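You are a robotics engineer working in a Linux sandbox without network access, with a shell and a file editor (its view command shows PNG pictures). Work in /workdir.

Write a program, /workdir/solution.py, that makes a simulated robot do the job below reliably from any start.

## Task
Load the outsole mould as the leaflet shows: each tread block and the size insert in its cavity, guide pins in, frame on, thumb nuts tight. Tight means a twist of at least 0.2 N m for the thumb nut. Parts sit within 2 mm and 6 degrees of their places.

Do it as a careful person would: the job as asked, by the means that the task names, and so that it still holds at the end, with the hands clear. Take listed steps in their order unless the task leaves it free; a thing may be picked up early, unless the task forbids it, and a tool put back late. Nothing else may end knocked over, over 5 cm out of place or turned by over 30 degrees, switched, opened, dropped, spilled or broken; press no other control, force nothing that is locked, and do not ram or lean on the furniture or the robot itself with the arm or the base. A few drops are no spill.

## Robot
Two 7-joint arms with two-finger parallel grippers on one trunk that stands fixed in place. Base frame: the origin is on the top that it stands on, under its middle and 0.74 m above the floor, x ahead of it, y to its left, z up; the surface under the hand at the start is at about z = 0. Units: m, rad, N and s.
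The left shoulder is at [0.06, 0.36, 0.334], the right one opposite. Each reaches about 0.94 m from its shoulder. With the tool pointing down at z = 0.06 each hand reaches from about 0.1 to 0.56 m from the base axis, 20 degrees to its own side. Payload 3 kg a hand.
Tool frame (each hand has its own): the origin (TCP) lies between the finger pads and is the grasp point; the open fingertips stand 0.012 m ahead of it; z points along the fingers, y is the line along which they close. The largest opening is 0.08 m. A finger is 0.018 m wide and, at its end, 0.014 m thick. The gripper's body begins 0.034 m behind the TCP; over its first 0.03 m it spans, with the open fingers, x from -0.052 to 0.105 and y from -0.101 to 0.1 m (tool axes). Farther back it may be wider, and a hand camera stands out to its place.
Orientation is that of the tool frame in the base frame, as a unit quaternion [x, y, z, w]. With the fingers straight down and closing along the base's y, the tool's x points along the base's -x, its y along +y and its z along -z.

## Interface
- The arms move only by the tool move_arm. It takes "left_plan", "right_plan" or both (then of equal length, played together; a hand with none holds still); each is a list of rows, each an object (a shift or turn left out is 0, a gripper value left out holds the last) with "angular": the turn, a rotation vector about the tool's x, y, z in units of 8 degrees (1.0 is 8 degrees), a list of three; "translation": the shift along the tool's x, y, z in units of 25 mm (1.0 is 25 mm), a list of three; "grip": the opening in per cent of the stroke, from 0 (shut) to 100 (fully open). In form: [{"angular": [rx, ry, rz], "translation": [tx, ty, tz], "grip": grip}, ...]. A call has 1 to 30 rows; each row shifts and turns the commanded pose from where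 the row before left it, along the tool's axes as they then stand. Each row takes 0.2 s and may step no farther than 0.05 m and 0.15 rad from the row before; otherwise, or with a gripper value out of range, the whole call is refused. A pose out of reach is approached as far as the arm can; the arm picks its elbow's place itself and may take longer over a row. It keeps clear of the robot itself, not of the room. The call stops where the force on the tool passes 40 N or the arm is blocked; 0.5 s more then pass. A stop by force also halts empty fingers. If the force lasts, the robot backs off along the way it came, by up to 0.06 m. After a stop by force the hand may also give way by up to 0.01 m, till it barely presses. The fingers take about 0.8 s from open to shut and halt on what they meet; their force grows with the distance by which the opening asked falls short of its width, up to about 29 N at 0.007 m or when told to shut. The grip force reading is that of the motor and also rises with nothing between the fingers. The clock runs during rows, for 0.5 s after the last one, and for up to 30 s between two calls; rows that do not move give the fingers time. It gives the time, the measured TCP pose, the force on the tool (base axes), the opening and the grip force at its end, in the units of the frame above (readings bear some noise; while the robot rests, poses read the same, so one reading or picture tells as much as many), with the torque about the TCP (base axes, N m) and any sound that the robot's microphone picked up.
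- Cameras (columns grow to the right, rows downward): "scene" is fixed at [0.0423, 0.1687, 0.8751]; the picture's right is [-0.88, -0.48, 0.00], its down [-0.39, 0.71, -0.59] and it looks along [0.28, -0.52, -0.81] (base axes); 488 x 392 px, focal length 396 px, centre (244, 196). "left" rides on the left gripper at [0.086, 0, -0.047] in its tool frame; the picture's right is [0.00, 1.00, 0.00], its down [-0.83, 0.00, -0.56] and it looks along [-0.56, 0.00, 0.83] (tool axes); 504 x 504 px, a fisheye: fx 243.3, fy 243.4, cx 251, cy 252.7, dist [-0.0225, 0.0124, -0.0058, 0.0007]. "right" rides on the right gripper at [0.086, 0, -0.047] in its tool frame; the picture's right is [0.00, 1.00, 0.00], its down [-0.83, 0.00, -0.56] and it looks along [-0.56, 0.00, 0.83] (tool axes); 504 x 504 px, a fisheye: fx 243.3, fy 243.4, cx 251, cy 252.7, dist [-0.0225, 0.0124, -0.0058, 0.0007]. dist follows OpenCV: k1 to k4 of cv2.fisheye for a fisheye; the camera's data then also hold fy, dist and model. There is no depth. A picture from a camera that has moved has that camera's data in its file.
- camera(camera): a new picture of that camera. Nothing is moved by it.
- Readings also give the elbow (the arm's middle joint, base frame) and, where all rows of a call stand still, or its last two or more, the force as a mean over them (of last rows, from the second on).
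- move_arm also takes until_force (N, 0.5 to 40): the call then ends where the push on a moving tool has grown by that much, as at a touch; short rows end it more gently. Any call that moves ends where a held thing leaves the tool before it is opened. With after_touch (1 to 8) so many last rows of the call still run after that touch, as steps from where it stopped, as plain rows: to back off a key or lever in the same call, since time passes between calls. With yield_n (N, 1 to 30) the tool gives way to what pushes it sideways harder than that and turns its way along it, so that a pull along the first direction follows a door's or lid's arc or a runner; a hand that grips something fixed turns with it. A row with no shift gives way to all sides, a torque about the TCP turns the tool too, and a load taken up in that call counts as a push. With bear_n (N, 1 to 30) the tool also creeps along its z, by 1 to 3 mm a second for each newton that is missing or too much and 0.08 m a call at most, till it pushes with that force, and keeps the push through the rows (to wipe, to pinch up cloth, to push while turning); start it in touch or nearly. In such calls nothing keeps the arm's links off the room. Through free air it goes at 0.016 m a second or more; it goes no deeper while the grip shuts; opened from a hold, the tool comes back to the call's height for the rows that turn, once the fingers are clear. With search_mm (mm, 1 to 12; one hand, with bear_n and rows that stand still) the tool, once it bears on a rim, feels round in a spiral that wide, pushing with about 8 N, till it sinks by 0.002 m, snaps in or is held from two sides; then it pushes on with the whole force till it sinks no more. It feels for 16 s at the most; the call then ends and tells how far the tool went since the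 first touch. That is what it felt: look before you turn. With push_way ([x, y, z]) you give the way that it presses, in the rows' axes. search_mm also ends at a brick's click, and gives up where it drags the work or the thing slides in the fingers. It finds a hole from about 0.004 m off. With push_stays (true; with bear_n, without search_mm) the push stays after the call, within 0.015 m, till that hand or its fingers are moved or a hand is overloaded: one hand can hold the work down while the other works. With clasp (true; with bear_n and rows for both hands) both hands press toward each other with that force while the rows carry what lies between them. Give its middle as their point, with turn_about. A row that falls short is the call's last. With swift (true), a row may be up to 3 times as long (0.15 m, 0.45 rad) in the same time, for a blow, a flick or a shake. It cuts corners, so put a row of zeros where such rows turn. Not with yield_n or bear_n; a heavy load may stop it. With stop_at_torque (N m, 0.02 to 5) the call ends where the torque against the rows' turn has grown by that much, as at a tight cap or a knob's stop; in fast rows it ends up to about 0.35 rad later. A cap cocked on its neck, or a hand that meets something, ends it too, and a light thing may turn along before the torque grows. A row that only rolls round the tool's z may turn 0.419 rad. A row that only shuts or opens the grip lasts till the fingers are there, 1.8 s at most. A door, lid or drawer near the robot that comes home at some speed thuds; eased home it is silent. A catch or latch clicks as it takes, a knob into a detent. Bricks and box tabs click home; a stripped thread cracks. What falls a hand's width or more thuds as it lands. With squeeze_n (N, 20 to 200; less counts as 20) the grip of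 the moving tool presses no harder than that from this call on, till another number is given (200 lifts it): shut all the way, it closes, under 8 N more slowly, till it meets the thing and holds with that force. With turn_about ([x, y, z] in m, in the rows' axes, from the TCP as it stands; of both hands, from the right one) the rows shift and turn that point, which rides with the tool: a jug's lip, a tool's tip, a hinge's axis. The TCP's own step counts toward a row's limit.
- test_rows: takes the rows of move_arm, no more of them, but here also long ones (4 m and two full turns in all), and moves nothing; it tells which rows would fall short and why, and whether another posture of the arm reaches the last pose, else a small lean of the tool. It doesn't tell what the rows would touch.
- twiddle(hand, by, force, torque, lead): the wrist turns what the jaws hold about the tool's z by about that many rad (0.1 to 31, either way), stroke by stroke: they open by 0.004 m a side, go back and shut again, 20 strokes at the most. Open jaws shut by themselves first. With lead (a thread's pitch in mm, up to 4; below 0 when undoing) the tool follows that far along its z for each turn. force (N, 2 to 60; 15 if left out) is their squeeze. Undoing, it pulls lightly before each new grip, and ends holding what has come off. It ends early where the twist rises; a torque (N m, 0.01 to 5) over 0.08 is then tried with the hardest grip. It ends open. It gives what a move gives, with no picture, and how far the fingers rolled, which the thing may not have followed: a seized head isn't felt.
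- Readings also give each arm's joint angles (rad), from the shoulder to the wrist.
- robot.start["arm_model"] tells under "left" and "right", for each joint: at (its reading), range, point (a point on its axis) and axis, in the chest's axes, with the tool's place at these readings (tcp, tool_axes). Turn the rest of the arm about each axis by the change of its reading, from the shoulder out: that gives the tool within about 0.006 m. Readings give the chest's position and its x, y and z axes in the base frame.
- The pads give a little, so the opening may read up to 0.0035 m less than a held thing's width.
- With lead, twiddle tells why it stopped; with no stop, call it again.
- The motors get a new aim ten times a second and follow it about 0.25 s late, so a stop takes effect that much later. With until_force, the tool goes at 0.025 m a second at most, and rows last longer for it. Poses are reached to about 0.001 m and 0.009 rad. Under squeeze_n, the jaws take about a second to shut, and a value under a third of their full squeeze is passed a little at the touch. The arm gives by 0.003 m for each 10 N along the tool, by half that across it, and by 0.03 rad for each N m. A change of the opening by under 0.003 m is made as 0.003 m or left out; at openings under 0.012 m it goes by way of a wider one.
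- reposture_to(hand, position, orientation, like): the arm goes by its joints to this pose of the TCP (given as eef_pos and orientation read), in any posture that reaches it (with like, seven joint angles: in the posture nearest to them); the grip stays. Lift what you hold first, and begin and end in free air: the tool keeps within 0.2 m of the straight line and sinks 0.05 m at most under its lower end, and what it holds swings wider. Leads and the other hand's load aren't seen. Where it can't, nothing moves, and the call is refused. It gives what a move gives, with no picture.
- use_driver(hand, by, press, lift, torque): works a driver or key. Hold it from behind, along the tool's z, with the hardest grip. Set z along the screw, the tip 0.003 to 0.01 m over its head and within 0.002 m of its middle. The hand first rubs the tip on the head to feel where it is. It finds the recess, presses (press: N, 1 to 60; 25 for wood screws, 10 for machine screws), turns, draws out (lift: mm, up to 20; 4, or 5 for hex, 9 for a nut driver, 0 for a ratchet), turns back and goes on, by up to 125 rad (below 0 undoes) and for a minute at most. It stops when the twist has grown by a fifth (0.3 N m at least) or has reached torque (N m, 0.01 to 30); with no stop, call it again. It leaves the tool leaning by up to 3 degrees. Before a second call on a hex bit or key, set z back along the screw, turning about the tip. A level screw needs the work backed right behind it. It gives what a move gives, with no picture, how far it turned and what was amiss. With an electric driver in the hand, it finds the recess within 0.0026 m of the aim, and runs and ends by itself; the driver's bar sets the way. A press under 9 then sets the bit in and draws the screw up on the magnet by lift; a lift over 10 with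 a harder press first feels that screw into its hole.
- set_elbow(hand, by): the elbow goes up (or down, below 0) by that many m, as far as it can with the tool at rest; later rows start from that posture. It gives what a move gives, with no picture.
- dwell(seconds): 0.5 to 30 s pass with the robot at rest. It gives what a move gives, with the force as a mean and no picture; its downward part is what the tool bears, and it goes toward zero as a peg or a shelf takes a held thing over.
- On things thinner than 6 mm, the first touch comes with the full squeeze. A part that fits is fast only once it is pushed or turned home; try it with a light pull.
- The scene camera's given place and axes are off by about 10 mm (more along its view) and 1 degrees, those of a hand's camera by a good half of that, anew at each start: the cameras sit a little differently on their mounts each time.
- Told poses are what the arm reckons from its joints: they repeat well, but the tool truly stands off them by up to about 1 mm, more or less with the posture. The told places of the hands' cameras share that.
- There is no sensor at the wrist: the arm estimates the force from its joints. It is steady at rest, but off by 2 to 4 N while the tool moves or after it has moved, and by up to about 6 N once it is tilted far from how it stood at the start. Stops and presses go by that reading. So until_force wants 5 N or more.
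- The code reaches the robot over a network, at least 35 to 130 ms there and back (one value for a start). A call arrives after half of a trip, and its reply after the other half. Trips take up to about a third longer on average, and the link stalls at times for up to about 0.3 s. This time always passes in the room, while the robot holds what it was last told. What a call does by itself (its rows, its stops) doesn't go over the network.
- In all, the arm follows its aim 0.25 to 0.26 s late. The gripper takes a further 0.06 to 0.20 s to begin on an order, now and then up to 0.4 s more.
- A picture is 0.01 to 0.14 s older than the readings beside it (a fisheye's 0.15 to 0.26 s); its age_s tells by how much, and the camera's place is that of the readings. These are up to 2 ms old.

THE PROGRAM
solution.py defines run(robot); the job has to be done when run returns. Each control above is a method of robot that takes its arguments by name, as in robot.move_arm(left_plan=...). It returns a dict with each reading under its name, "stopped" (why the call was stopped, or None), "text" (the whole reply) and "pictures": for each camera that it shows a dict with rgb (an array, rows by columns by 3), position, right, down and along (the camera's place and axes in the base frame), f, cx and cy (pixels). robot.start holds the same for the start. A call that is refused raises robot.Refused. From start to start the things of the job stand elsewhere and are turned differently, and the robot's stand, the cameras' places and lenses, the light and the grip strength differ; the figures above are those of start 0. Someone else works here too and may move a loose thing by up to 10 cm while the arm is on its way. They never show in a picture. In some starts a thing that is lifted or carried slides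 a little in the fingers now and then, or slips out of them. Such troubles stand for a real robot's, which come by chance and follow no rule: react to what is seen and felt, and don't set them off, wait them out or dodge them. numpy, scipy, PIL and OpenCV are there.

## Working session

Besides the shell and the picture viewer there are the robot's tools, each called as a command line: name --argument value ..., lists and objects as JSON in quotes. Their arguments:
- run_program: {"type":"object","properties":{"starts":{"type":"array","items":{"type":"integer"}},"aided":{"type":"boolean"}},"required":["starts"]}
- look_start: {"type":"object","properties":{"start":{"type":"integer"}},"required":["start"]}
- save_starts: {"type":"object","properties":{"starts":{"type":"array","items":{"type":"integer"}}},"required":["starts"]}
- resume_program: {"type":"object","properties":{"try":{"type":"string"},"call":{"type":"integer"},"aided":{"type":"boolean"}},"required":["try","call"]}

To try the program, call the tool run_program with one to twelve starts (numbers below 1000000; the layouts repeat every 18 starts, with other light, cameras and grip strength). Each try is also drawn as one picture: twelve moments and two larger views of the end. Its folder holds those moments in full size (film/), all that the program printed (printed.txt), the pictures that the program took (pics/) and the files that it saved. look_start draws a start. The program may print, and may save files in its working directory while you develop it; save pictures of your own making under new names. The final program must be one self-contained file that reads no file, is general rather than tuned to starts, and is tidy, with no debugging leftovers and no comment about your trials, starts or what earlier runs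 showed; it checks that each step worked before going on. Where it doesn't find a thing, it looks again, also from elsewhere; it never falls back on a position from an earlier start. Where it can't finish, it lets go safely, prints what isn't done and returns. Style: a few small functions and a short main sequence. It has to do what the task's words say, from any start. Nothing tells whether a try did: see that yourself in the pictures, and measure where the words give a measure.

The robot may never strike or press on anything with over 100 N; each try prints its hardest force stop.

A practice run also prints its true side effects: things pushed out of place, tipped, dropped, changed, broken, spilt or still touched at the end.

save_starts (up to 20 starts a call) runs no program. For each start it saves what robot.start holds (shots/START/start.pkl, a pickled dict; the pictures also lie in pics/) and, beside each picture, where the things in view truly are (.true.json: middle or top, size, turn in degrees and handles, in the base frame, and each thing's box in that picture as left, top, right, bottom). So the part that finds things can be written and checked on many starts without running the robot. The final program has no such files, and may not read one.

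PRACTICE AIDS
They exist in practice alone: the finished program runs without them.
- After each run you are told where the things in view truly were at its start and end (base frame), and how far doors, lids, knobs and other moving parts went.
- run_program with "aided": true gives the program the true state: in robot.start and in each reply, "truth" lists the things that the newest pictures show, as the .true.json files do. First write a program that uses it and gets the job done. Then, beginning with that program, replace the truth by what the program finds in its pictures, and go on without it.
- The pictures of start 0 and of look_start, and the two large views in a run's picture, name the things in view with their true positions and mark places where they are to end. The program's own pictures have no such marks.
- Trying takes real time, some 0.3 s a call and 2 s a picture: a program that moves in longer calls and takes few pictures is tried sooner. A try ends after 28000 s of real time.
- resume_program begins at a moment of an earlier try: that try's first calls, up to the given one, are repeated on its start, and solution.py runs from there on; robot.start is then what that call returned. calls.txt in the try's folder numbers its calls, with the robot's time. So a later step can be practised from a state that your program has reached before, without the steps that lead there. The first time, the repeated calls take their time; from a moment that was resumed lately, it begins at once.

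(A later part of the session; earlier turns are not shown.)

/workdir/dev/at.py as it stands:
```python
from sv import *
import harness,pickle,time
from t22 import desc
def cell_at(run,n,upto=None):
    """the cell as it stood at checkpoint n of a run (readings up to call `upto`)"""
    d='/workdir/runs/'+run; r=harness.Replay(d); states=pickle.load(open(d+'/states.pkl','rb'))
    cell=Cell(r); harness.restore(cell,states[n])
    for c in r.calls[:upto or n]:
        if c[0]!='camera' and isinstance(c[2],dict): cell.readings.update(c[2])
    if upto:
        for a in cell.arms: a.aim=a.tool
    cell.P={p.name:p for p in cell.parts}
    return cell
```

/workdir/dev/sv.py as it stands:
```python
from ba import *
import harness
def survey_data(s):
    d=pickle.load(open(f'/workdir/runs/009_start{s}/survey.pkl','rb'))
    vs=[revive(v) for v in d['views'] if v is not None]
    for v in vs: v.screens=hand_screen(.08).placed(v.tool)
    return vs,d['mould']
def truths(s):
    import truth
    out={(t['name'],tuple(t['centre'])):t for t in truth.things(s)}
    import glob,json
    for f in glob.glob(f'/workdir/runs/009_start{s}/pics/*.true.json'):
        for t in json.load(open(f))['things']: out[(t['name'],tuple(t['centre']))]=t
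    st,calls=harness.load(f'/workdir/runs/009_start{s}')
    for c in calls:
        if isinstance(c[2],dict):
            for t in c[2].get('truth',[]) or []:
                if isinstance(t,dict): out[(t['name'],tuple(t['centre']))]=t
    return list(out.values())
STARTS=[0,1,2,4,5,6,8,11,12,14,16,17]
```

```bash
cd /workdir && cat src/d_arms.py
```

```text
# ---------------------------------------------------------------- arms

def beads(a, b, radius, count):
    return [np.append(p, radius) for p in np.linspace(a, b, count)]


HAND_BALLS = np.array(
    beads([-0.01, -0.091, -0.045], [-0.01, 0.091, -0.045], 0.011, 13)
    + beads([0.01, -0.091, -0.045], [0.01, 0.091, -0.045], 0.011, 13)
    + beads([0, -0.08, -0.065], [0, 0.08, -0.065], 0.023, 7) + beads([0, -0.08, -0.092], [0, 0.08, -0.092], 0.023, 7)
    + [[-0.041, y, z, 0.013] for y in (-0.009, 0.009) for z in (-0.055, -0.078)]
    + [[0.092, 0, -0.06, 0.024], [0.055, 0, -0.085, 0.012], [0, 0, -0.125, 0.045], [0, 0, -0.16, 0.046]])


def finger_balls(gap):
    tips = [[x, s * (gap / 2 + y), z, 0.004] for s in (-1, 1) for x in (-0.005, 0.005) for y in (0.004, 0.01)
            for z in (0.008, 0)]
    return np.array(tips + [[0, s * (gap / 2 + 0.014), -0.02, 0.012] for s in (-1, 1)])


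def hand_balls(T, gap):
    balls = np.vstack([finger_balls(gap), HAND_BALLS])
    return np.column_stack([apply(T, balls[:, :3]), balls[:, 3]])


def hand_screen(gap):
    """The hand's body and fingers as they block its camera's sight."""
    fingers = [layers(oblong(21, width, (0, s * (gap / MM / 2 + width / 2 - 0.5))), low, high) for s in (-1, 1)
               for width, low, high in ((17, -12, 13), (30, -40, -6))]
    return Solid(fingers + [layers(oblong(50, 210), -120, -31)], spacing=1000)


def solve_turn(axis, v, a, value, branch):
    """The turn of v about an axis that makes its product with a equal a value, and whether there is one."""
    along = dot(v, axis) * dot(a, axis)
    cos, sin = dot(a, v) - along, dot(a, np.cross(axis, v))
    ratio = (value - along) / np.hypot(cos, sin)
    return np.arctan2(sin, cos) + branch * np.arccos(ratio.clip(-1, 1)), abs(ratio) <= 1


def angle_about(axis, v, w):
    return np.arctan2(dot(axis, np.cross(v, w)), dot(v, w) - dot(v, axis) * dot(w, axis))


class Chain:
    """An arm's kinematics and its bulk as balls."""

    def __init__(self, model, chest):
        self.at = np.array(model["at"])
        self.low, self.high = np.array(model["range"]).T
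        self.least = np.maximum(self.low, [-9, -9, -2.0, 0.57, -1.65, 0.02, -9])
        self.most = np.minimum(self.high, [9, 9, 2.0, 9, 1.65, 9, 9])
        self.point = apply(chest, np.array(model["point"]))
        self.axis = unit(np.array(model["axis"]) @ chest[:3, :3].T)
        self.tool = chest @ pose(Rotation.from_matrix(np.transpose(model["tool_axes"])).as_matrix(), model["tcp"])
        self.foot = self.point[0] * [1, 1, 0]
        self.side = np.sign(self.foot[1])
        links = self.link_balls()
        self.balls = np.vstack(links)
        self.link = np.concatenate([[i] * len(balls) for i, balls in enumerate(links)])

    def link_balls(self):
        foot, (shoulder, bend, elbow, wrist) = self.foot, self.point[[1, 2, 3, 5]]
        a2, a4, a6 = -self.side * self.axis[[1, 3, 5]]
        upper, fore = unit(bend - shoulder), self.axis[4] * np.sign(self.axis[4] @ (wrist - elbow))
        neck, top = apply(self.tool, np.array([[0, 0, -0.207], [0, 0, -0.247]]))
        return [[[*foot + 0.03 * Z, 0.078], [*foot + 0.09 * Z, 0.066], [*foot + 0.03 * Z - 0.08 * X, 0.085]],
                beads(foot + 0.15 * Z, foot + 0.21 * Z, 0.058, 2)
                + beads(shoulder - 0.04 * a2 - 0.06 * Z, shoulder - 0.072 * a2, 0.058, 2),
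                beads(shoulder + 0.072 * a2, shoulder + 0.04 * a2 + 0.06 * upper, 0.058, 2)
                + beads(shoulder, shoulder + 0.19 * upper, 0.058, 4),
                beads(shoulder + 0.25 * upper, elbow + 0.055 * a4, 0.058, 2),
                beads(elbow - 0.055 * a4, wrist - 0.31 * fore, 0.058, 2),
                beads(wrist - 0.26 * fore, wrist - 0.21 * fore, 0.056, 2) + [[*wrist + 0.07 * a6, 0.055]]
                + beads(wrist - 0.15 * fore + 0.05 * a6, wrist - 0.06 * fore + 0.08 * a6, 0.04, 3),
                beads(wrist, neck, 0.05, 3) + [[*top, 0.045]],
                np.column_stack([apply(self.tool, HAND_BALLS[:, :3]), HAND_BALLS[:, 3]])]

    def joint(self, i, by):
        R = spin(self.axis[i], by)
        return pose(R, self.point[i] - R @ self.point[i])

    def frames(self, q):
        q = np.atleast_2d(q)
        T = [np.tile(np.eye(4), (len(q), 1, 1))]
        for i in range(7):
            T.append(T[-1] @ self.joint(i, q[:, i] - self.at[i]))
        return np.stack(T, 1)

    def forward(self, q):
        return self.frames(q)[:, 7] @ self.tool

    def centres(self, q):
        T = self.frames(q)[:, self.link]
        return rotated(T[..., :3, :3], self.balls[:, :3]) + T[..., :3, 3]

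    def postures(self, T, count=110):
        """Joint angles that put the tool at T, with the elbow and the wrist bent the usual way."""
        last, shoulder_branch = np.tile(np.linspace(self.low[6], self.high[6], count), 2), np.repeat([-1, 1], count)
        a, (shoulder, elbow, wrist) = self.axis, self.point[[1, 3, 5]]
        d = np.zeros((7, len(last)))
        d[6] = last - self.at[6]
        G = T @ inv(self.tool) @ self.joint(6, -d[6])
        R, upper, fore = G[:, :3, :3], shoulder - elbow, wrist - elbow
        v = rotated(R.transpose(0, 2, 1), shoulder - R @ wrist - G[:, :3, 3])
        d[3], spans = solve_turn(a[3], fore, upper, (upper @ upper + fore @ fore - dot(v, v)) / 2, -1)
        w = spin(a[3], -d[3]) @ upper - fore
        d[5], bends = solve_turn(a[5], v, a[4], w @ a[4], -self.side)
        d[4] = angle_about(a[4], rotated(spin(a[5], d[5]), v), w)
        R = R @ (spin(a[3], d[3]) @ spin(a[4], d[4]) @ spin(a[5], d[5])).transpose(0, 2, 1)
        d[1], _ = solve_turn(a[1], a[2], a[0], R @ a[2] @ a[0], shoulder_branch)
        d[0] = angle_about(a[0], spin(a[1], d[1]) @ a[2], R @ a[2])
        d[2] = angle_about(a[2], a[1], (spin(a[0], d[0]) @ spin(a[1], d[1])).transpose(0, 2, 1) @ R @ a[1])
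        q = self.low + (d.T + self.at - self.low) % (2 * np.pi)
        return q[spans & bends & (self.spare(q) > 0.03)]

    def spare(self, q):
        return np.minimum(q - self.least, self.most - q).min(-1)

    def strain(self, q):
        """How awkward postures are."""
        return 0.15 * (q[:, 2] ** 2 + q[:, 4] ** 2) + 0.03 / self.spare(q) + 0.1 / (q[:, 3] - 0.5)


def ball_gap(centres, radii, others, other_radii):
    squares = dot(centres, centres)[:, :, None] + dot(others, others)[:, None] - 2 * centres @ others.transpose(0, 2, 1)
    return (np.sqrt(abs(squares)) - radii[:, None] - other_radii).min((1, 2))


def box_gap(centres, radii, boxes):
    """The least distance of each set of balls from the boxes (pose, half sizes)."""
    back, half = inv(np.array([T for T, _ in boxes])), np.array([h for _, h in boxes])
    x, y, z = (abs(centres @ back[:, i, :3].T + back[:, i, 3]) - half[:, i] for i in range(3))
    outside = np.sqrt(np.maximum(x, 0) ** 2 + np.maximum(y, 0) ** 2 + np.maximum(z, 0) ** 2)
    return (np.where(outside > 0, outside, np.maximum(np.maximum(x, y), z)) - radii[:, None]).min((1, 2))


def rows_between(start, end, step, least=1):
    """Rows that take the tool straight from one pose to another."""
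    six = as_six(inv(start) @ end)
    roll = abs(six[:5]).max() < 1e-9
    six[:5] *= not roll
    count = int(np.ceil(max(np.linalg.norm(six[:3]) / step, np.linalg.norm(six[3:]) / (0.3 if roll else 0.14), least)))
    return [{"angular": (six[3:] / count / np.radians(8)).tolist(),
             "translation": (six[:3] / count @ nudge(six * i / count)[:3, :3] / 0.025).tolist()} for i in range(count)]


class Load(NamedTuple):
    """What a hand holds: the part, the way it was meant to be held and its pose in the tool's frame."""
    part: Part
    hold: tuple
    pose: np.ndarray


class Arm:
    """One arm with its gripper and camera.

    `aim` is the commanded pose, `hover` the pose from which it went down, `shunned` poses at which it failed."""

    def __init__(self, cell, name):
        start = cell.robot.start
        self.cell, self.name = cell, name
        self.chain = Chain(start["arm_model"][name], pose(np.transpose(start["chest axes"]), start["chest position"]))
        self.aim = self.tool
        self.mount = np.eye(4)
        self.lens = inv(self.chain.tool) @ View(start["pictures"][name]).told
        self.load, self.hover, self.shunned, self.known = None, None, [], {}
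        q = self.chain.postures(pose(p=self.chain.foot) @ turn(Z, self.chain.side * 35) @ shift(0.36, 0, 0.36) @ DOWN)
        self.rest = q[self.chain.strain(q).argmin()]

    def reading(self, key):
        return np.array(self.cell.readings[f"{self.name}_{key}"])

    @property
    def tool(self):
        return pose(Rotation.from_quat(self.reading("orientation")).as_matrix(), self.reading("eef_pos"))

    @property
    def joints(self):
        return self.reading("joint angles")

    @property
    def gap(self):
        return float(self.reading("finger_gap"))

    @property
    def other(self):
        return next(arm for arm in self.cell.arms if arm is not self)

    def shun(self, T):
        self.shunned.append(T)
        self.known.clear()

    def look(self):
        picture = self.cell.robot.camera(camera=self.name)["pictures"][self.name]
        view = View(picture, self.mount)
        view.tool = view.told @ inv(self.lens)
        view.screens = hand_screen(self.gap).placed(view.tool)
        return view

    def look_from(self, q):
        """Take a picture from a posture; the view tells how to take it again."""
        self.cell.use(self)
        self.travel(q)
        view = self.look()
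        view.n = REC.n  #DBG
        view.again = functools.partial(self.look_from, q)
        return view

    def move(self, *targets, step=0.04, rest=0, gap=None, **stops):
        """Go straight through the poses; tells whether one of the stops asked for ended the move."""
        rows = [row for a, b in zip((self.aim, *targets), targets) for row in rows_between(a, b, step)] + [{}] * rest
        if gap is not None:
            rows[0]["grip"] = 100 * min(gap / STROKE, 1)
        self.aim = targets[-1]
        return any(self.cell.call("move_arm", **{f"{self.name}_plan": rows[i:i + 30]}, **stops) for i in range(0, len(rows), 30))

    def feel(self, T, beyond=0.0, step=0.002):
        """Go down gently to a pose, or that much beyond it; gives how far above the pose the tool halts."""
        if self.move(shift(z=-beyond) @ T, step=step, until_force=TOUCH):
            self.aim = shift(z=self.tool[2, 3] - T[2, 3]) @ T
        return self.tool[2, 3] - T[2, 3]

    def grip(self, gap):
        """Open or shut the fingers, anew if a jolt halts them; gives their gap."""
        self.load, plan = None, {f"{self.name}_plan": [{"grip": 100 * min(gap / STROKE, 1)}]}
        try:
            self.cell.call("move_arm", **plan)
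        except Trouble:
            self.cell.call("move_arm", **plan)
        return self.gap

    def withdraw(self):
        """Leave the things on the table by the way that the tool came."""
        if self.hover is not None and np.linalg.norm(self.hover[:3, 3] - self.aim[:3, 3]) > 0.005:
            up = shift(z=min(LIFT, self.hover[2, 3] - self.aim[2, 3])) @ self.aim
            self.move(up, pose(self.aim[:3, :3], self.hover[:3, 3]))
        self.hover = None

    def body_gap(self, q, beside):
        """How far postures keep from the robot's own body and from the other arm in the posture `beside`."""
        chain, twin = self.chain, self.other.chain
        centres, radii = chain.centres(q), chain.balls[:, 3]
        near, far, big = chain.link <= 2, chain.link >= 5, radii > 0.02
        own = ball_gap(centres[:, far], radii[far], centres[:, near], radii[near])
        both = ball_gap(centres[:, big], radii[big], twin.centres(beside)[:, big], radii[big])
        mast = box_gap(centres[:, ~near], radii[~near] + 0.015 * (chain.link[~near] < 7), MAST)
        return np.minimum(np.minimum(own, both - 0.005) - BODY_MARGIN, mast - MAST_MARGIN)

    def room_gap(self, q, boxes):
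        outer = self.chain.link >= 3
        return box_gap(self.chain.centres(q)[:, outer], self.chain.balls[outer, 3], boxes)

    def choices(self, T, beside):
        """The postures that put the tool at T clear of everything, and their costs."""
        key = T.round(6).tobytes() + beside.tobytes()
            q = self.chain.postures(T)
            q = q[::1 + len(q) // 16]
            gap = np.minimum(self.body_gap(q, beside), self.room_gap(q, self.cell.boxes()) - 0.003) if len(q) else np.zeros(0)
            failures = sum(np.all(np.less(apart(T, failed), (0.012, 12))) for failed in self.shunned)
            self.known[key] = q[gap > 0], self.chain.strain(q[gap > 0]) + 0.004 / (gap[gap > 0] + 0.002) + 2 * failures

    def postures_for(self, poses, beside=None):
        """The cost of the best way to reach the poses in turn and its joint angles at each of them."""
        paths, cost = [], 0
        for T, other in zip(poses, itertools.repeat(self.other.rest) if beside is None else beside):
            q, here = self.choices(T, other)
            if not len(q):
                return np.inf, None
            if paths:
                jump = abs(paths[-1][:, None] - q).max(-1)
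                nearest = jump.argmin(1)
                here, q = np.where(jump.min(1) < 0.6, here[nearest] + jump.min(1), np.inf), q[nearest]
            paths.append(q)
            cost = cost + here
            if not np.isfinite(cost).any():
                return np.inf, None
        best = np.argmin(cost + 0.03 * abs(paths[0] - self.joints).sum(1))
        return cost[best] / len(poses), np.array(paths)[:, best]

    def posture_for(self, poses):
        cost, path = self.postures_for(poses)
        return cost, None if path is None else path[0]

    def leeway(self, q, boxes):
        """For each posture the gaps to the robot, from the arm to the room, and from fingers and load to the room."""
        small, T = finger_balls(self.gap), self.chain.forward(q)
        if self.load:
            small = np.vstack([small, np.pad(apply(self.load.pose, self.load.part.solid.corners[::3]), ((0, 0), (0, 1)))])
        centres = rotated(T[:, None, :3, :3], small[:, :3]) + T[:, None, :3, 3]
        return np.column_stack([self.body_gap(q, self.other.joints), self.room_gap(q, boxes),
                                box_gap(centres, small[:, 3], boxes)])

    def passable(self, a, b, boxes):
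        q = np.linspace(a, b, int(abs(b - a).max() / 0.04) + 3)
        tcp = self.chain.forward(q)[:, :3, 3]
        stray = np.linalg.norm(tcp - np.linspace(tcp[0], tcp[-1], len(q)), axis=1).max()
        if stray > 0.17 or tcp[:, 2].min() < min(tcp[0, 2], tcp[-1, 2]) - 0.035:
            return False
        gaps = self.leeway(q, boxes)
        share = np.linspace(0, 1, len(q))[:, None]
        run = 0.04 * abs(b - a).max()
        wanted = np.minimum(np.minimum(gaps[0] + run * share, gaps[-1] + run * (1 - share)) - 0.003, [0.0, 0.025, 0.012])
        return bool((gaps >= wanted).all())

    def route(self, goal, attempt):
        """Postures to pass through on the way to a goal posture, or None; later attempts stray farther."""
        start, boxes = self.joints, self.cell.boxes() + [CLUTTER]
        if not attempt and self.passable(start, goal, boxes):
            return [goal]
        rng, nodes = self.cell.rng, [self.rest]
        for share, rise, out in itertools.product((0, 0.3, 0.5, 0.7, 1), (0.07, 0.14, 0.24), (0, 0.1)):
            between = start + share * (goal - start)
            T = self.chain.forward(between)[0]
            q = self.chain.postures(shift(*rise * Z + out * unit(T[:3, 3] * [1, 1, 0] - self.chain.foot)) @ T)
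            nodes += list(q[np.argsort(abs(q - between).sum(1))[:1]])
        nodes = np.array(nodes)
        scattered = nodes[rng.integers(len(nodes), size=120)] + rng.normal(0, 0.3 + 0.07 * attempt, (120, 7))
        nodes = np.vstack([nodes, scattered]) if attempt < 2 else scattered
        nodes = nodes[(self.chain.spare(nodes) > 0.06) & (self.leeway(nodes, boxes) > [0.01, 0.035, 0.025]).all(1)]
        nodes = np.vstack([start, goal, nodes])
        length = np.linalg.norm((nodes[:, None] - nodes) * [1, 1, 0.8, 0.8, 0.5, 0.5, 0.3], axis=-1) + 0.6
        length[0, 1] = np.inf
        checked = set()
        while len(checked) < 400:
            before = dijkstra(length, indices=0, return_predecessors=True)[1]
            if before[1] < 0:
                break
            way = [1]
            while way[0]:
                way.insert(0, before[way[0]])
            for i, j in zip(way, way[1:]):
                if (i, j) not in checked and not self.passable(nodes[i], nodes[j], boxes):
                    length[i, j] = np.inf
                checked.add((i, j))
            if np.isfinite(length[way[:-1], way[1:]]).all():
                return list(nodes[way[1:]])
        return None

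    def travel(self, goal):
        """Go by the joints to a posture, clear of everything known."""
        self.withdraw()
        for attempt in range(8):
            way = [] if abs(self.joints - goal).max() < 0.02 else self.route(goal, attempt)
            if way is not None and all(self.swing(q) for q in way):
                return
        self.shun(self.chain.forward(goal)[0])
        raise Trouble(f"the {self.name} arm finds no way")

    def approach(self, goal):
        """Travel to a posture from which the tool is to go down."""
        self.travel(goal)
        self.hover = self.aim

    def swing(self, q):
        T = self.chain.forward(q)[0]
        try:
            self.cell.call("reposture_to", hand=self.name, position=T[:3, 3].tolist(), like=q.tolist(),
                           orientation=Rotation.from_matrix(T[:3, :3]).as_quat().tolist())
        except self.cell.robot.Refused:
            return False
        arrived = apart(self.tool, T)[0] < 0.004
        self.aim = T if arrived else self.tool
        return arrived
```

```bash
cd /workdir && cat src/e_cell.py src/f_search.py src/b_parts.py src/y_debug.py
```

```text
# ---------------------------------------------------------------- the workplace as the robot knows it

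class Cell:
    """The robot, its latest readings and where things were last seen."""

    def __init__(self, robot):
        self.robot, self.readings = robot, dict(robot.start)
        self.rng = np.random.default_rng(0)
        self.arms = [Arm(self, name) for name in ("left", "right")]
        self.active = self.arms[1]
        self.feet = np.vstack([arm.chain.balls[arm.chain.link == 0] for arm in self.arms])
        self.mould = self.leaflet = None
        self.overview = []
        self.fillings = [cavity_part(name, colour, outline) for name, (_, colour, outline) in CAVITIES.items()]
        self.pins = [guide_pin(f"{end} guide pin", hole) for end, hole in zip(("heel", "toe"), PIN_HOLES)]
        self.frame = Part("frame", "blue", FRAME, (0, 0, 20), 0, FRAME_BULK)
        self.nuts = [thumb_nut(f"{side} thumb nut", stud) for side, stud in zip(("far", "near"), STUDS)]
        self.parts = self.fillings + self.pins + [self.frame] + self.nuts

    def call(self, control, **arguments):
        """Use a control; tells whether a stop that was asked for ended it. Any other stop is trouble."""
        reply = getattr(self.robot, control)(**arguments)
        self.readings.update(reply)
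        stopped = reply["stopped"] or ""
        trouble = "" if "asked" in stopped or "until_force" in arguments and "force" in stopped else stopped
        for arm in self.arms:
            arm.known.clear()
            if f"{arm.name} hand out of reach" in reply["text"]:
                arm.shun(arm.aim)
                arm.aim, trouble = arm.tool, f"the {arm.name} arm falls short"
            if stopped and (f"{arm.name}_plan" in arguments or arguments.get("hand") == arm.name):
                arm.aim = arm.tool
            if arm.load and (arm.gap < 3 * MM or f"({arm.name} hand): the held thing left" in stopped):
                arm.load.part.lose(arm.tool[:3, 3])
                arm.load, trouble = None, f"it slipped out of the {arm.name} hand"
                print('   SLIP at', (apply(inv(self.mould), arm.tool[:3, 3]) * 1000).round(), 'call', REC.n)  #DBG
        if trouble:
            raise Trouble(trouble)
        return bool(stopped)

    def boxes(self):
        """What the arms have to keep clear of."""
        if self.mould is None:
            return [(shift(z=-0.3), (2, 2, 0.5)), (shift(1.0, 0, 0), (0.42, 2, 0.27))]
        leaflet, half = (self.mould @ shift(y=0.352), 0.27) if self.leaflet is None else (self.leaflet, 0.214)
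        board = leaflet @ shift(y=-0.099) @ turn(X, -28) @ shift(0, 0.065, 0.15), (half, 0.065, 0.155)
        return [TABLE, board] + [(self.mould @ T, half) for T, half in NEIGHBOURS.boxes]

    def pieces(self, but=None):
        """The low things on the table as convex pieces, leaving out one part or solid."""
        things = [(MOULD, self.mould), (FITTINGS, self.mould)] + [(p.bulk, p.pose) for p in self.parts if p is not but]
        return [piece for solid, T in things if T is not None and solid is not but for piece in solid.placed(T)]

    def clearance(self, T, gap, part):
        """How far a hand at T with that gap between its fingers keeps from all that stands on the table but the part."""
        balls = hand_balls(T, gap)
        centres, radii = balls[None, :, :3], balls[:, 3]
        margins = np.where(np.arange(len(balls))[::-1] < len(HAND_BALLS), BODY_MARGIN - 2 * MM, FINGER_MARGIN)
        room = min(box_gap(centres, radii, self.boxes()[1:] + MAST)[0] - 2 * MM,
                   ball_gap(centres, radii + margins, self.feet[None, :, :3], self.feet[:, 3])[0])
        return min(room, piece_gaps(self.pieces(part), balls).min()) if room > 0 else room

    def in_workplace(self, point):
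        u, v, _ = apply(inv(self.mould), point)
        return (abs(u) < 0.5 and -0.28 < v and box_gap(point[None, None], np.zeros(1), self.boxes()[1:] + MAST)[0] > 0
                and (np.linalg.norm(self.feet[:, :3] - point, axis=1) > self.feet[:, 3] + 0.01).all())

    def on_mould(self, part):
        return part.middle is not None and bool((abs(apply(inv(self.mould), part.middle)[:2]) < (0.16, 0.075)).all())

    def stand_under(self, part, point):
        """Where a pin would stand in a stand close to a point, if the part is a pin and there is such a stand."""
        near = [self.mould @ T for T in PIN_STANDS if np.linalg.norm((apply(inv(self.mould @ T), point))[:2]) < 0.03]
        return near[0] if near and part in self.pins else None

    def kin(self, colour):
        return [part for part in self.parts if part.colour == colour and not part.done]

    def use(self, arm):
        """Make room for an arm by sending the other to its rest."""
        if abs(arm.other.joints - arm.other.rest).max() > 0.3:
            arm.other.travel(arm.other.rest)
        self.active = arm

    def peek(self, point, distance, arms=None, yaws=range(0, 360, 30), tilts=(19, 0, 35), aslants=(19,), unlike=()):
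        """Take a picture of a point from the handiest pose at that distance, from another side than some views.

        The line of sight is aslant of the fingers; the first of the tilts and of the aslants is preferred."""
        options = []
        for arm, yaw, tilt, aslant in itertools.product(arms or self.arms, yaws, tilts, aslants):
            T = turn(Z, yaw) @ turn(Y, tilt) @ DOWN
            sight = apply(T @ turn(Y, -aslant), Z)
            T[:3, 3] = point - apply(T, arm.lens[:3, 3]) - distance * sight
            likeness = max([sight @ unit(point - view.eye) for view in unlike] + [0.6])
            cost, q = arm.posture_for([T]) if likeness < 0.9 else (np.inf, None)
            if np.isfinite(cost) and arm.leeway(q, self.boxes())[0, 2] > 0.02:
                cost += 0.1 * abs(q - arm.joints).sum() + (arm is not self.active) + 8 * likeness
                options.append((cost + 0.01 * abs(tilt - tilts[0]) + 0.02 * abs(aslant - aslants[0]), arm, q))
        for _, arm, q in sorted(options, key=lambda option: option[0])[:3]:
            with contextlib.suppress(Trouble):
                return arm.look_from(q)
        return None


def spot_pattern(view, feature, drawing, yaws):
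    """The pose on the mould's top level at which a drawing (outlines and their values) best fits a picture's feature."""
    size = 3 * MM
    flat, seen, grid = rectify(view, view.rgb, np.append(view.eye[:2], PLATE_TOP), 0.5, size)
    tone = np.log(flat.clip(0) + 12) @ np.float32(feature)
    tone = cv2.GaussianBlur(np.where(seen, tone - np.median(tone[seen]), 0), (0, 0), 1)
    places = []
    for yaw in yaws:
        pattern = np.zeros((121, 121), np.float32)
        for outline, value in drawing:
            corners = outline @ turn(Z, yaw)[:2, :2].T * MM / size + 60
            cv2.fillPoly(pattern, [np.round(corners * 16).astype(np.int32)], value, shift=4)
        plate = abs(pattern)
        match, mean, square = (cv2.matchTemplate(t, k / plate.sum(), cv2.TM_CCORR) for t, k in (
            (tone, pattern - plate * pattern.sum() / plate.sum()), (tone, plate), (tone ** 2, plate)))
        match /= np.sqrt((square - mean ** 2).clip(0) + 0.02)
        row, column = np.unravel_index(match.argmax(), match.shape)
        places.append((match.max(), shift(*grid[row + 60, column + 60, :2]) @ turn(Z, yaw)))
    return max(places, key=lambda place: place[0])[1]


def spot_mould(view, yaws):
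    """The mould's pose in one picture, by the pattern of its dark cavities, and how well it fits."""
    T = spot_pattern(view, (1 / 3,) * 3, [(PLATE, 1)] + [(c[2], -1) for c in CAVITIES.values()], yaws)
    sight = (view.eye - T[:3, 3]) / view.eye[2]
    fits = [fit(MOULD, shift(*sight * rise) @ T, [view], (8, 8, 8, 1, 1, 2), (5, 4, 3, 2, 1.5))
            for rise in np.array([0, -5, 5, -10, 10, -15, 15]) * MM]
    return max(fits, key=lambda f: f[1])


def spot_frame(views):
    """The frame's pose, by its blue rails in the first of the views, and how well it fits them all."""
    T = spot_pattern(views[0], (-1, 0, 1), [(oblong(330, 160), -1), (PLATE, 1), (OPENING, -1)], range(0, 360, 3))
    sight = (views[0].eye - T[:3, 3]) / views[0].eye[2]
    for slack, leans in (((5, 5, 2, 1, 0.5, 2), [(0, 0)]), ((5, 5, 5, 4, 2, 2), itertools.product((0, 8, -8, 16, -16), (0, 6, -6)))):
        fits = [fit(FRAME, shift(*sight * (z - 12) * MM + 12 * MM * Z) @ T @ turn(X, roll) @ turn(Y, pitch), views, slack, (6, 4, 3, 2, 1.5))
                for roll, pitch in leans for z in (0, 12, 24, 36)]
        best = max(fits, key=lambda f: f[1])
        if best[1] > 0.7:
            break
    return best


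def level(T, z=0.0):
    return shift(T[0, 3], T[1, 3], z) @ turn(Z, heading(T))


def find_mould(cell):
    for arm in cell.arms:
        arm.move(shift(-0.06, 0, max(0.36 - arm.aim[2, 3], 0)) @ arm.aim)
    for y in (-0.2, 0.2, -0.45, 0.0, 0.45):
        view = cell.peek(np.array([0.28, y, 0]), 0.4)
        T, share = spot_mould(view, range(0, 360, 4)) if view else (None, 0)
        if share > 0.5:
            cell.mould = level(T)
            return
    raise Trouble("the mould is not to be seen")


def calibrate(cell, arm):
    """Work out how the arm's camera truly sits, from pictures of the mould taken from several sides."""
    corners = raised(oblong(0.2, 0.1), PLATE_TOP)
    seen, x = [], np.zeros(9)

    def mould(x):
        return cell.mould @ nudge([x[6], x[7], 0, 0, 0, x[8]])

    def misses(x):
        return np.concatenate([(apply(told @ nudge(x[:6]), local) - apply(mould(x), corners)).ravel()
                               for told, local in seen] + [0.03 * x])

    for yaw, distance, along in ((0, 0.24, -0.08), (90, 0.19, 0.12), (180, 0.19, -0.08), (-90, 0.19, 0.12)):
        points = (apply(cell.mould, np.array([-u * arm.chain.side, 0, PLATE_TOP])) for u in (along, 0.0, 0.1))
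        view = next(filter(None, (cell.peek(p, distance, [arm], (yaw, yaw - 30, yaw + 30)) for p in points)), None)
        T, share = spot_mould(view, heading(cell.mould) + np.array([-2, 0, 2])) if view else (None, 0)
        print('   view', yaw, round(share, 2))  #DBG
        if share > 0.5:
            seen.append((view.told, apply(inv(view.pose) @ T, corners)))
            x = least_squares(misses, x, x_scale=0.01).x
            arm.mount = nudge(x[:6])
    if len(seen) < 2:
        raise Trouble(f"the {arm.name} camera does not see the mould")
    print(arm.name, len(seen), 'mount', (x * 1000).round(1), 'rms', (misses(x).std() * 1000).round(2))  #DBG
    cell.mould = mould(x)
    print('mould', cell.mould[:2, 3] * 1000, heading(cell.mould))  #DBG


# ---------------------------------------------------------------- finding the parts

def sightings(cell, views):
    """Patches that may be loose parts, each as the nearest view shows it: colour, point, view."""
    found, kept = [], []
    for view in views:
        found += [(*patch, view) for patch in patches(view, np.append(view.eye[:2], 10 * MM), 0.85 * view.eye[2])]
    fixed = LEAFLET.placed(cell.leaflet) + NEIGHBOURS.placed(cell.mould) + FITTINGS.placed(cell.mould)[2:4]
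    for colour, point, view in sorted(found, key=lambda f: np.linalg.norm(f[1] - f[2].eye)):
        hiding = fixed + (MOULD.placed(cell.mould) if colour in ("grey", "black") else [])
        if (cell.in_workplace(point) and not crosses(hiding, point[None], view.eye)[0]
                and all(colour != other[0] or np.linalg.norm(point - other[1]) > 0.015 for other in kept)):
            kept.append((colour, point, view))
    return kept


def explained(cell, colour, point, view):
    """Whether the line of sight through a point meets a known part of that colour."""
    return any(np.linalg.norm(np.cross(unit(point - view.eye), part.middle - point)) < 0.016
               for part in cell.parts if part.colour == colour and part.pose is not None)


def assign(cell, part, T):
    """Note a part's pose; what was thought to lie there is somewhere else."""
    lowest = part.solid.lowest(T)
    part.pose = shift(z=-lowest) @ T if lowest < 2.5 * MM else T
    for other in cell.kin(part.colour):
        if other is not part and other.pose is not None and np.linalg.norm(other.middle - part.middle) < 0.014:
            other.pose = None


def notice(cell, views):
    """Note the blocks that stand plainly on the table in the views; gives the other patches, likeliest first."""
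    tried = []
    for colour, point, view in sightings(cell, views):
        if cell.kin(colour) and not explained(cell, colour, point, view):
            tried.append((*recognise(cell.kin(colour), point, view), (colour, point, view)))
    noted, puzzles, pieces = set(), [], cell.pieces()
    for share, T, part, sighting in best(tried, None):
        _, point, view = sighting
        if share > 0.7 and upright(T) and not (part.round or part in noted) and not crosses(pieces, point[None], view.eye)[0]:
            assign(cell, part, T)
            noted.add(part)
            print(f'   noticed {part.name} {share:.2f}', (apply(inv(cell.mould), part.middle) * 1000).round(), truth_of(part, T))  #DBG
        else:
            puzzles.append(sighting)
    return puzzles


def all_round(cell, point, distance):
    """Slanting views of a point from three sides."""
    views = []
    for _ in range(3):
        views += filter(None, [cell.peek(point, distance, tilts=(0, 14, 28, 42, -20), aslants=(36, 52, 12), unlike=views)])
    return views


def bare(cell, view, earlier=None):
    """A view that shows only the edges which nothing known explains."""
    known = [(MOULD, cell.mould), (MOULD, shift(z=-6 * MM) @ cell.mould), (FITTINGS, cell.mould)]
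    known += [(part.solid, part.pose) for part in cell.parts if part.pose is not None]
    known += [(FRAME, shift(z=-8 * MM) @ cell.frame.pose)] if cell.frame.pose is not None else []
    return view.without(known, earlier)


def appraise(cell, part, T, views):
    """How well a part at a pose fits the views; less if it would float or lie inside something, or has the wrong colour."""
    points, middle, pieces = apply(T, part.solid.points), apply(T, part.solid.centre if part.round else part.core), cell.pieces(part)
    views = [view.behind(pieces, middle, 0.04) for view in views]
    share, T, _ = settle(part, T, views, freedom(part), reaches=(1.5,))
    balls, inner = np.pad(points, ((0, 0), (0, 1))), middle + 0.5 * (points - middle)
    tints = np.concatenate([view.sample(view.tint, view.project(inner)[None])[0, view.shows(inner)] for view in views])
    floats = min(piece_gaps(pieces, balls).min(), points[:, 2].min()) > 4 * MM
    sunk = piece_gaps(pieces, balls[points[:, 2] > points[:, 2].mean()]).min() < -2 * MM or points[:, 2].min() < -3 * MM
    tinted = tints.sum() / max(len(tints), 1) / (0.9 if part in cell.pins else 0.55)
    return share * min(tinted, 1) ** 2 - 0.15 * (floats or sunk), T, part


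def identify(cell, parts, point, views):
    """Note which of the parts, all of one colour, the views show near a point."""
    stand = cell.stand_under(parts[0], point)
    fits = [] if stand is None else [(np.median([in_stand(parts[0], stand, view)[0] for view in views]), stand, parts[0])]
    views = [bare(cell, view).tinted(parts[0].colour) for view in views]
    fits += [appraise(cell, part, T, views) for part in parts for _, T, _ in puzzle_out(part, point, views)]
    share, T, part = best(fits, 1)[0]
    print(f'   examined {part.name} {share:.2f} slant {slant(T):.0f}', (apply(inv(cell.mould) @ T, part.solid.centre) * 1000).round(1), len(views), truth_of(part, T), 'call', REC.n)  #DBG
    if share > (0.37 if part in cell.pins else 0.48):
        assign(cell, part, T)


def examine(cell, parts, point):
    """Look closely from several sides for one of the parts near a point."""
    point = np.append(point[:2], PLATE_TOP)
    views = all_round(cell, point, 0.16)
    if views[1:]:
        identify(cell, parts, point, views)


def on_top(cell, point, view):
    """A point near the table, or where the line of sight to it meets what lies on the mould or frame."""
    hidden = crosses(cell.pieces(), point[None], view.eye)[0]
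    return point + hidden * (view.eye - point) * 0.014 / (view.eye[2] - point[2])


def clear_up(cell, puzzles, wanted):
    """Examine the patches that may be one of the wanted parts."""
    for colour, point, view in puzzles:
        lost = [part for part in cell.kin(colour) if part.pose is None]
        if set(lost) & set(wanted) and not explained(cell, colour, point, view):
            examine(cell, lost, on_top(cell, point, view))


def glance(cell, part, point):
    """Look for a part round a point."""
    if part is cell.frame:
        views = all_round(cell, point * [1, 1, 0], 0.22)
        T, share = max([spot_frame(views[i:] + views[:i]) for i in range(len(views))] + [(part.pose, 0.5)], key=lambda f: f[1])
        print('   frame', round(share, 2), T is not None and (fmt(inv(cell.mould) @ T), truth_of(part, T)))  #DBG
        part.pose = T
    elif part in cell.pins:
        examine(cell, [part], point)
    else:
        clear_up(cell, notice(cell, filter(None, [cell.peek(point * [1, 1, 0], 0.25)])), [part])


def odd_spots(cell, part, pairs, compare):
    """Where views show edges of a part's colour that nothing known explains, nor their earlier views if compared."""
    spots, points = [], []
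    for view, earlier in pairs:
        view = bare(cell, view, earlier if compare else None).tinted(part.colour)
        view.screens = view.screens + LEAFLET.placed(cell.leaflet) + NEIGHBOURS.placed(cell.mould)
        spots += [(plainness, on_top(cell, point, view)) for plainness, point in oddities(view, 0.8 * view.eye[2])]
    for _, point in best(spots, None):
        if cell.in_workplace(point) and all(np.linalg.norm(point - other) > 0.03 for other in points):
            points.append(point)
    print('   spots', [(apply(inv(cell.mould), p)[:2] * 1000).round().astype(int).tolist() for p in points[:6]], 'call', REC.n)  #DBG
    return points


def hunt(cell, part):
    """Look over the whole table again: first at what is new since the survey, then at all that is unexplained."""
    pairs = []
    for earlier in cell.overview:
        with contextlib.suppress(Trouble):
            pairs.append((earlier.again(), earlier))
    puzzles = notice(cell, [view for view, _ in pairs])
    for compare in (True, False):
        for point in odd_spots(cell, part, pairs, compare)[:4] if part.pose is None else ():
            if part.pose is None:
                examine(cell, [part], point)
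        clear_up(cell, puzzles * compare, [part])


def find(cell, part):
    """Make sure of where a part is: look round where it was last, then all over the table, then from elsewhere."""
    if part.pose is None and part.last is not None:
        if cell.frame.pose is not None and not cell.frame.done and np.linalg.norm(part.last - cell.frame.middle) < 0.18:
            glance(cell, cell.frame, cell.frame.middle)
        glance(cell, part, part.last)
    if part.pose is None and part is not cell.frame:
        hunt(cell, part)
    for u, v in LOOKOUTS:
        if part.pose is None:
            glance(cell, part, apply(cell.mould, np.array([u, v, 0])))
    if part.pose is None:
        part.stuck, part.last = part.last is None, None
        raise Trouble("it is not to be seen")


def survey(cell):
    """Find everything on the table."""
    cell.overview = views = [view for view in (cell.peek(apply(cell.mould, np.array([u, v, 0])), 0.28) for u, v in LOOKOUTS) if view]
    cell.leaflet = max((fit(LEAFLET, cell.mould @ shift(u, 0.352), views, (8, 8, 0, 0, 0, 2), (6, 4, 2.5, 1.5))
                        for u in np.arange(-0.1, 0.101, 0.01)), key=lambda f: f[1])[0]
    T, share = spot_frame([min(views, key=lambda view: np.linalg.norm(view.eye - apply(cell.mould, 0.16 * Y)))])
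    print('frame', round(share, 2), as_six(inv(cell.mould) @ T) * 1000, 'leaflet', as_six(inv(cell.mould) @ cell.leaflet) * 1000)  #DBG
    cell.frame.pose = T if share > 0.5 else None
    for pin, stand in zip(cell.pins, PIN_STANDS):
        pin.pose = cell.mould @ stand
    clear_up(cell, notice(cell, views), cell.fillings + cell.nuts)
    for part in cell.parts:
        with contextlib.suppress(Trouble):
            find(cell, part)
        part.stuck = False


# ---------------------------------------------------------------- the parts and the workplace
# The mould's frame lies on the table under its middle: x runs from heel to toe, y away from the robot.

CAVITIES = {  # in the leaflet's order: step, colour, outline (mm)
    "size insert": (2, "brass", [(-41.4, -20.4), (-18.6, -20.4), (-18.7, 8.2), (-24.9, 14.3), (-41.4, 14.4)]),
    "far heel block": (2, "orange", [(-93.3, -2.4), (-87.8, 33.3), (-107.5, 31.5), (-122.7, 19.1), (-128.0, 1.3)]),
    "far breast block": (2, "black", [(-90.2, -2.1), (-55.2, 4.3), (-48.0, 28.7), (-84.8, 33.3)]),
    "near heel block": (2, "black", [(-122.7, -20.1), (-107.5, -32.5), (-86.0, -34.3), (-93.3, -5.4), (-128.0, -1.7)]),
    "near breast block": (2, "grey", [(-82.8, -34.5), (-49.8, -33.5), (-55.3, 1.2), (-90.2, -5.2)]),
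    "far waist block": (3, "orange", [(-4.8, -3.1), (32.2, 7.0), (24.9, 40.0), (-10.3, 28.9)]),
    "far ball block": (3, "black", [(35.3, 7.1), (61.8, -2.0), (70.2, 46.5), (45.3, 46.5), (27.7, 40.9)]),
    "near waist block": (3, "black", [(-12.1, -37.8), (25.7, -45.2), (32.2, 3.9), (-4.7, -6.2)]),
    "near ball block": (3, "grey", [(28.7, -45.7), (45.0, -47.5), (67.4, -42.8), (61.7, -5.1), (35.3, 4.0)]),
    "far front block": (4, "grey", [(64.9, -2.1), (99.6, 4.2), (96.6, 39.8), (73.2, 46.1)]),
    "near front block": (4, "black", [(70.3, -41.9), (102.4, -30.0), (99.8, 1.2), (64.7, -5.3)]),
    "toe block": (4, "orange", [(105.3, -28.1), (120.8, -16.0), (128.4, 4.2), (122.7, 23.0), (99.8, 38.0)]),
}
PLATE_TOP = 20 * MM
PIN_HOLES, STUDS = [(-130, 51), (135, -50)], [(-5, 56), (-45, -56)]
PLATE = oblong(310, 140, bevel=4)
OPENING = np.array([
    (-131, 0.1), (-124.8, -21.5), (-108.2, -35), (-85.2, -36.4), (-47.5, -35.9), (-13.3, -40.1), (46.1, -49.7),
    (68.8, -45.1), (104.3, -32), (122.8, -17.7), (130.9, 4.5), (124.8, 24.7), (98.8, 41.7), (72.3, 48.9), (45.2, 49.1),
    (-12, 31), (-46.4, 31), (-86.2, 36), (-108.5, 33.9), (-124.8, 20.7)])
MOULD = Solid([layers(PLATE, 0, 20)], [(np.array(c[2]), 20, 1) for c in CAVITIES.values()]
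              + [(circle(5.4, hole, 16), 20, 1) for hole in PIN_HOLES], spacing=3)
FRAME = Solid([layers(oblong(310, 140, bevel=6), 0, 8)], [(OPENING, 8, 1)]
              + [(circle(radius, hole, 16), 8, 1) for radius, holes in ((5.65, PIN_HOLES), (5.05, STUDS)) for hole in holes],
              spacing=3)

FRAME_BULK = Solid([layers(np.array([b, a, (a[0], side), (b[0], side)]), 0, 8)
                    for a, b in zip(OPENING, np.roll(OPENING, -1, 0)) for side in [70 * np.sign(a[0] - b[0])]]
                   + [layers(oblong(25, 140, (x, 0)), 0, 8) for x in (-142.5, 142.5)], spacing=1000)
PIN_STANDS = [shift(-0.292, 0.2232, 0.004) @ turn(Z, 180), shift(0.292, 0.2232, 0.004)]
STAND = Solid([layers(oblong(110, 36, (-32, 0)), -4, 14)], spacing=3)
FITTINGS = Solid([layers(circle(4.5, stud, 8), 20, 37) for stud in STUDS]
                 + [layers(oblong(110, 36, (x, 223.2)), 0, 18) for x in (-260, 260)]
                 + [layers(oblong(13, 140, (x, 166)), 0, 12) for x in (-90, 90)],
                 [(circle(5.5, stand[:2, 3] / MM, 12), 18, 1) for stand in PIN_STANDS], spacing=3)
LEAFLET = Solid([np.array([raised(oblong(420, 193), 0), raised(oblong(420, 4, (0, 50)), 265)])], spacing=5)
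NEIGHBOURS = Solid([layers(np.array([(b, c), (b, d), (a, d), (a, c)]), -100, height) for a, b, c, d, height in (
    (408, 460, -12, 102, 163), (418, 450, -23, 113, 163), (398, 462, -182, -84, 26), (408, 452, -166, -103, 78), (470, 800, -150, 250, 140),
    (560, 1100, 240, 470, 270), (-440, -390, -72, 100, 42), (-434, -396, 60, 100, 74), (-470, -378, 135, 220, 50),
    (-800, -460, -100, 250, 110), (-1100, -520, 240, 470, 270), (-2000, 2000, 455, 1000, 2000))], spacing=1000)

DOWN = turn(Y, 180)
MAST = [(turn(Z, yaw), (0.047, 0.0195, 0.08)) for yaw in (0, 45, 90, 135)] + [
    (shift(-0.04, 0, 0.09), (0.105, 0.026, 0.012)), (shift(-0.008, 0, 0.1) @ turn(Y, -13) @ shift(z=0.45), (0.024, 0.02, 0.45))]
TABLE, CLUTTER = (shift(z=-0.5), (2, 2, 0.5)), (shift(z=-0.45), (2, 2, 0.5))
STROKE, SPREAD, LIFT, TOUCH = 0.08, 0.01, 0.025, 11
BODY_MARGIN, FINGER_MARGIN, MAST_MARGIN = 0.036, 0.008, 0.006
FINGERTIPS = raised(oblong(0.018, 0.028), 0.012)
GAMMA, DARK, FAINT, CHROMA, GLINT = 1.6, 0.02, 0.1, 2.0, 0.12


class Part:
    """A loose thing: its shape, its place in the mould and where it was last seen.

    To be put in its place it is gripped with the fingertips above the height `floor` (in mm, like the place)."""

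    def __init__(self, name, colour, solid, place, floor, bulk=None, round=False):
        self.name, self.colour, self.solid, self.bulk, self.round = name, colour, solid, bulk or solid, round
        self.place, self.floor = shift(*np.multiply(place, MM)), floor * MM
        self.core = max(solid.boxes, key=lambda box: box[1].prod())[0][:3, 3]
        self.top = solid.corners[:, 2].max()
        self.turnovers, self.sides = [np.eye(4)], [np.eye(4)]
        self.pose, self.last, self.turned, self.done, self.stuck = None, None, 0, False, False

    @property
    def middle(self):
        return self.last if self.pose is None else apply(self.pose, self.solid.centre)

    def lose(self, near=None):
        """Forget the part's pose but for a hint of where to look."""
        self.last = self.middle if near is None else near
        self.pose, self.done = None, False


def cavity_part(name, colour, outline):
    middle = np.mean(outline, 0)
    body, lug = inset(outline - middle, 0.4), oblong(16, 10, bevel=2)
    if colour == "brass":
        insert = Part(name, colour, Solid([layers(body, 0, 16, (1, 2))]), (*middle, 14), 8)
        insert.sides.append(shift(z=insert.top) @ DOWN)
        return insert
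    return Part(name, colour, Solid([layers(body, 0, 10, (2, 3.6)), layers(lug, 10, 20)]), (*middle, 14), 11.5)


def guide_pin(name, hole):
    solid = Solid([layers(circle(5, corners=16), 0, 45, (1.5, 3.5), (1.5, 3.5))])
    pin = Part(name, "steel", solid, (*hole, 3.5), 24, round=True)
    pin.core = 35 * MM * Z
    pin.turnovers.append(shift(z=pin.top) @ DOWN)
    return pin


def thumb_nut(name, stud):
    bore = circle(4.3, corners=12)
    solid = Solid([layers(circle(8), 0, 7), layers(circle(13.1), 7, 18)], [(bore, 18, 1), (bore, 0, -1)])
    return Part(name, "brass", solid, (*stud, 28), 7, round=True)


LOOKOUTS = [(-0.3, 0.26), (-0.26, -0.06), (0, -0.12), (0, 0.13), (0.25, -0.06), (0.3, 0.26)]
def fmt(T):  #DBG
    s = as_six(T)  #DBG
    return '[%.1f %.1f %.1f | %.1f %.1f %.1f]' % (*s[:3] * 1000, *np.degrees(s[3:]))  #DBG
def truth_of(part, T):  #DBG
    things = [t for t in REC.truth or [] if isinstance(t, dict)]  #DBG
    if not things: return ''  #DBG
    c = apply(T, part.solid.centre)  #DBG
    t = min(things, key=lambda t: np.linalg.norm(c - t['centre']))  #DBG
    if np.linalg.norm(c - t['centre']) > 0.03: return 'TRUE none'  #DBG
    return 'TRUE %s yaw %.0f tilt %s' % (((t['centre'] - c) * 1000).round(1), (t['yaw'] - heading(T) + 180) % 360 - 180, t['tilt'])  #DBG
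def mark(cell, text):  #DBG
    import harness  #DBG
    print(text, 'call', REC.n, 't', round(REC.clock))  #DBG
    harness.checkpoint(REC, cell)  #DBG
```

```bash
cd /workdir/dev && cat ed.py && cat p15.py && cat f3.py | head -40 && cat lay.py
```

```text
def sub(f,*pairs):
    f='/workdir/src/'+f; s=open(f).read()
    for a,b in zip(pairs[::2],pairs[1::2]):
        assert a in s,(f,a)
        s=s.replace(a,b)
    open(f,'w').write(s)
def swap(f,start,end,new):
    """replace from the text `start` up to (not including) `end` (None = end of file)"""
    f='/workdir/src/'+f; s=open(f).read(); a=s.index(start); b=len(s) if end is None else s.index(end,a+1)
    open(f,'w').write(s[:a]+new+s[b:])
from at import *
from lay import layout
cell=layout(4); p=cell.fillings[1]; arm=cell.arms[1]
cell.fillings[0].pose=cell.mould@cell.fillings[0].place; cell.fillings[10].pose=None
ok=lambda T:len(arm.choices(T,arm.other.rest)[0])
base=p.pose.copy(); k=int(sys.argv[1])
for d in ([(0,0),(6,0),(12,0),(18,0)],[(0,-8),(8,8),(14,10),(25,5)])[k]:
  p.pose=shift(d[0]*MM,d[1]*MM)@base; found=[]
  for floor,yaw,tilt,aside in itertools.product((p.floor,3*MM),range(0,360,3),range(-28,61,3),(0,.5,-.5,.8,-.8,1,-1)):
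    if abs((yaw+33+90)%180-90)>35 or (tilt>0)!=(abs((yaw+33+180)%360-180)<90) or abs(tilt)<20: continue
    h=hold_on(p,floor,yaw,tilt,aside); T=p.pose@h.tool
    if h.width<.07 and cell.clearance(T,h.width+SPREAD,p)>.0005 and ok(T):
        near=shift(z=LIFT)@T
        found.append((round(h.cost,1),round(floor*1e3),aside,round(h.width*1e3),desc(T),[ok(shift(z=z*MM)@T) for z in (0,25,50,70)],ok(near@shift(z=-.05))))
  found.sort(); print(d,len(found),len([f for f in found if min(f[5])]),*found[:2],sep=' | ',flush=True)
from at import *
from lay import layout
import time
rng=np.random.default_rng(1)
for s in (12,10,15,4,0,3):
    cell=layout(s)
    for p in cell.fillings+cell.pins: p.pose,p.done=cell.mould@p.place,True
    for n in cell.nuts: n.pose=None
    P0=cell.frame.pose; print('layout',s)
    for d in ((0,0,0),(0,.03,0),(.08,0,0),(-.08,0,0),(.05,0,10),(-.05,-.01,-10)):
        cell.frame.pose=P0@shift(d[0],d[1])@turn(Z,d[2]); t=time.time()
        try: frame_plan(cell)
        except Trouble: pass
    print(round(time.time()-t,1),'s')
from sv import *
import fake,truth
SZ={(39,35,'o'):'far heel block',(41,34,'b'):'far breast block',(41,31,'b'):'near heel block',(39,35,'g'):'near breast block',(41,42,'o'):'far waist block',(41,47,'b'):'far ball block',(43,48,'b'):'near waist block',(37,50,'g'):'near ball block',(34,47,'g'):'far front block',(37,42,'b'):'near front block',(28,64,'o'):'toe block',(22,34,'b'):'size insert'}
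def name_of(t): return SZ.get((round(t['size'][0]*1000),round(t['size'][1]*1000),t['name'][0]))
def layout(s):
    tr=truths(s) if s in STARTS else truth.things(s)
    cell=Cell(fake.Fake(s)); cell.mould=shift(.245,truth.Y0[s])@turn(Z,-90); cell.leaflet=cell.mould@shift({0:.027,2:-.021,5:.013}.get(s,0),.353)
    P={p.name:p for p in cell.parts}; nuts=iter(cell.nuts)
    for t in tr:
        p=P.get(name_of(t)) or (next(nuts) if t['name']=='thumb nut' else cell.frame if 'frame' in t['name'] else None)
        if p: p.pose=shift(*t['centre'])@turn(Z,t['yaw'])@turn(X,t['tilt'])@shift(*-p.solid.centre)
    for pin,st in zip(cell.pins,PIN_STANDS): pin.pose=cell.mould@st
    return cell
```

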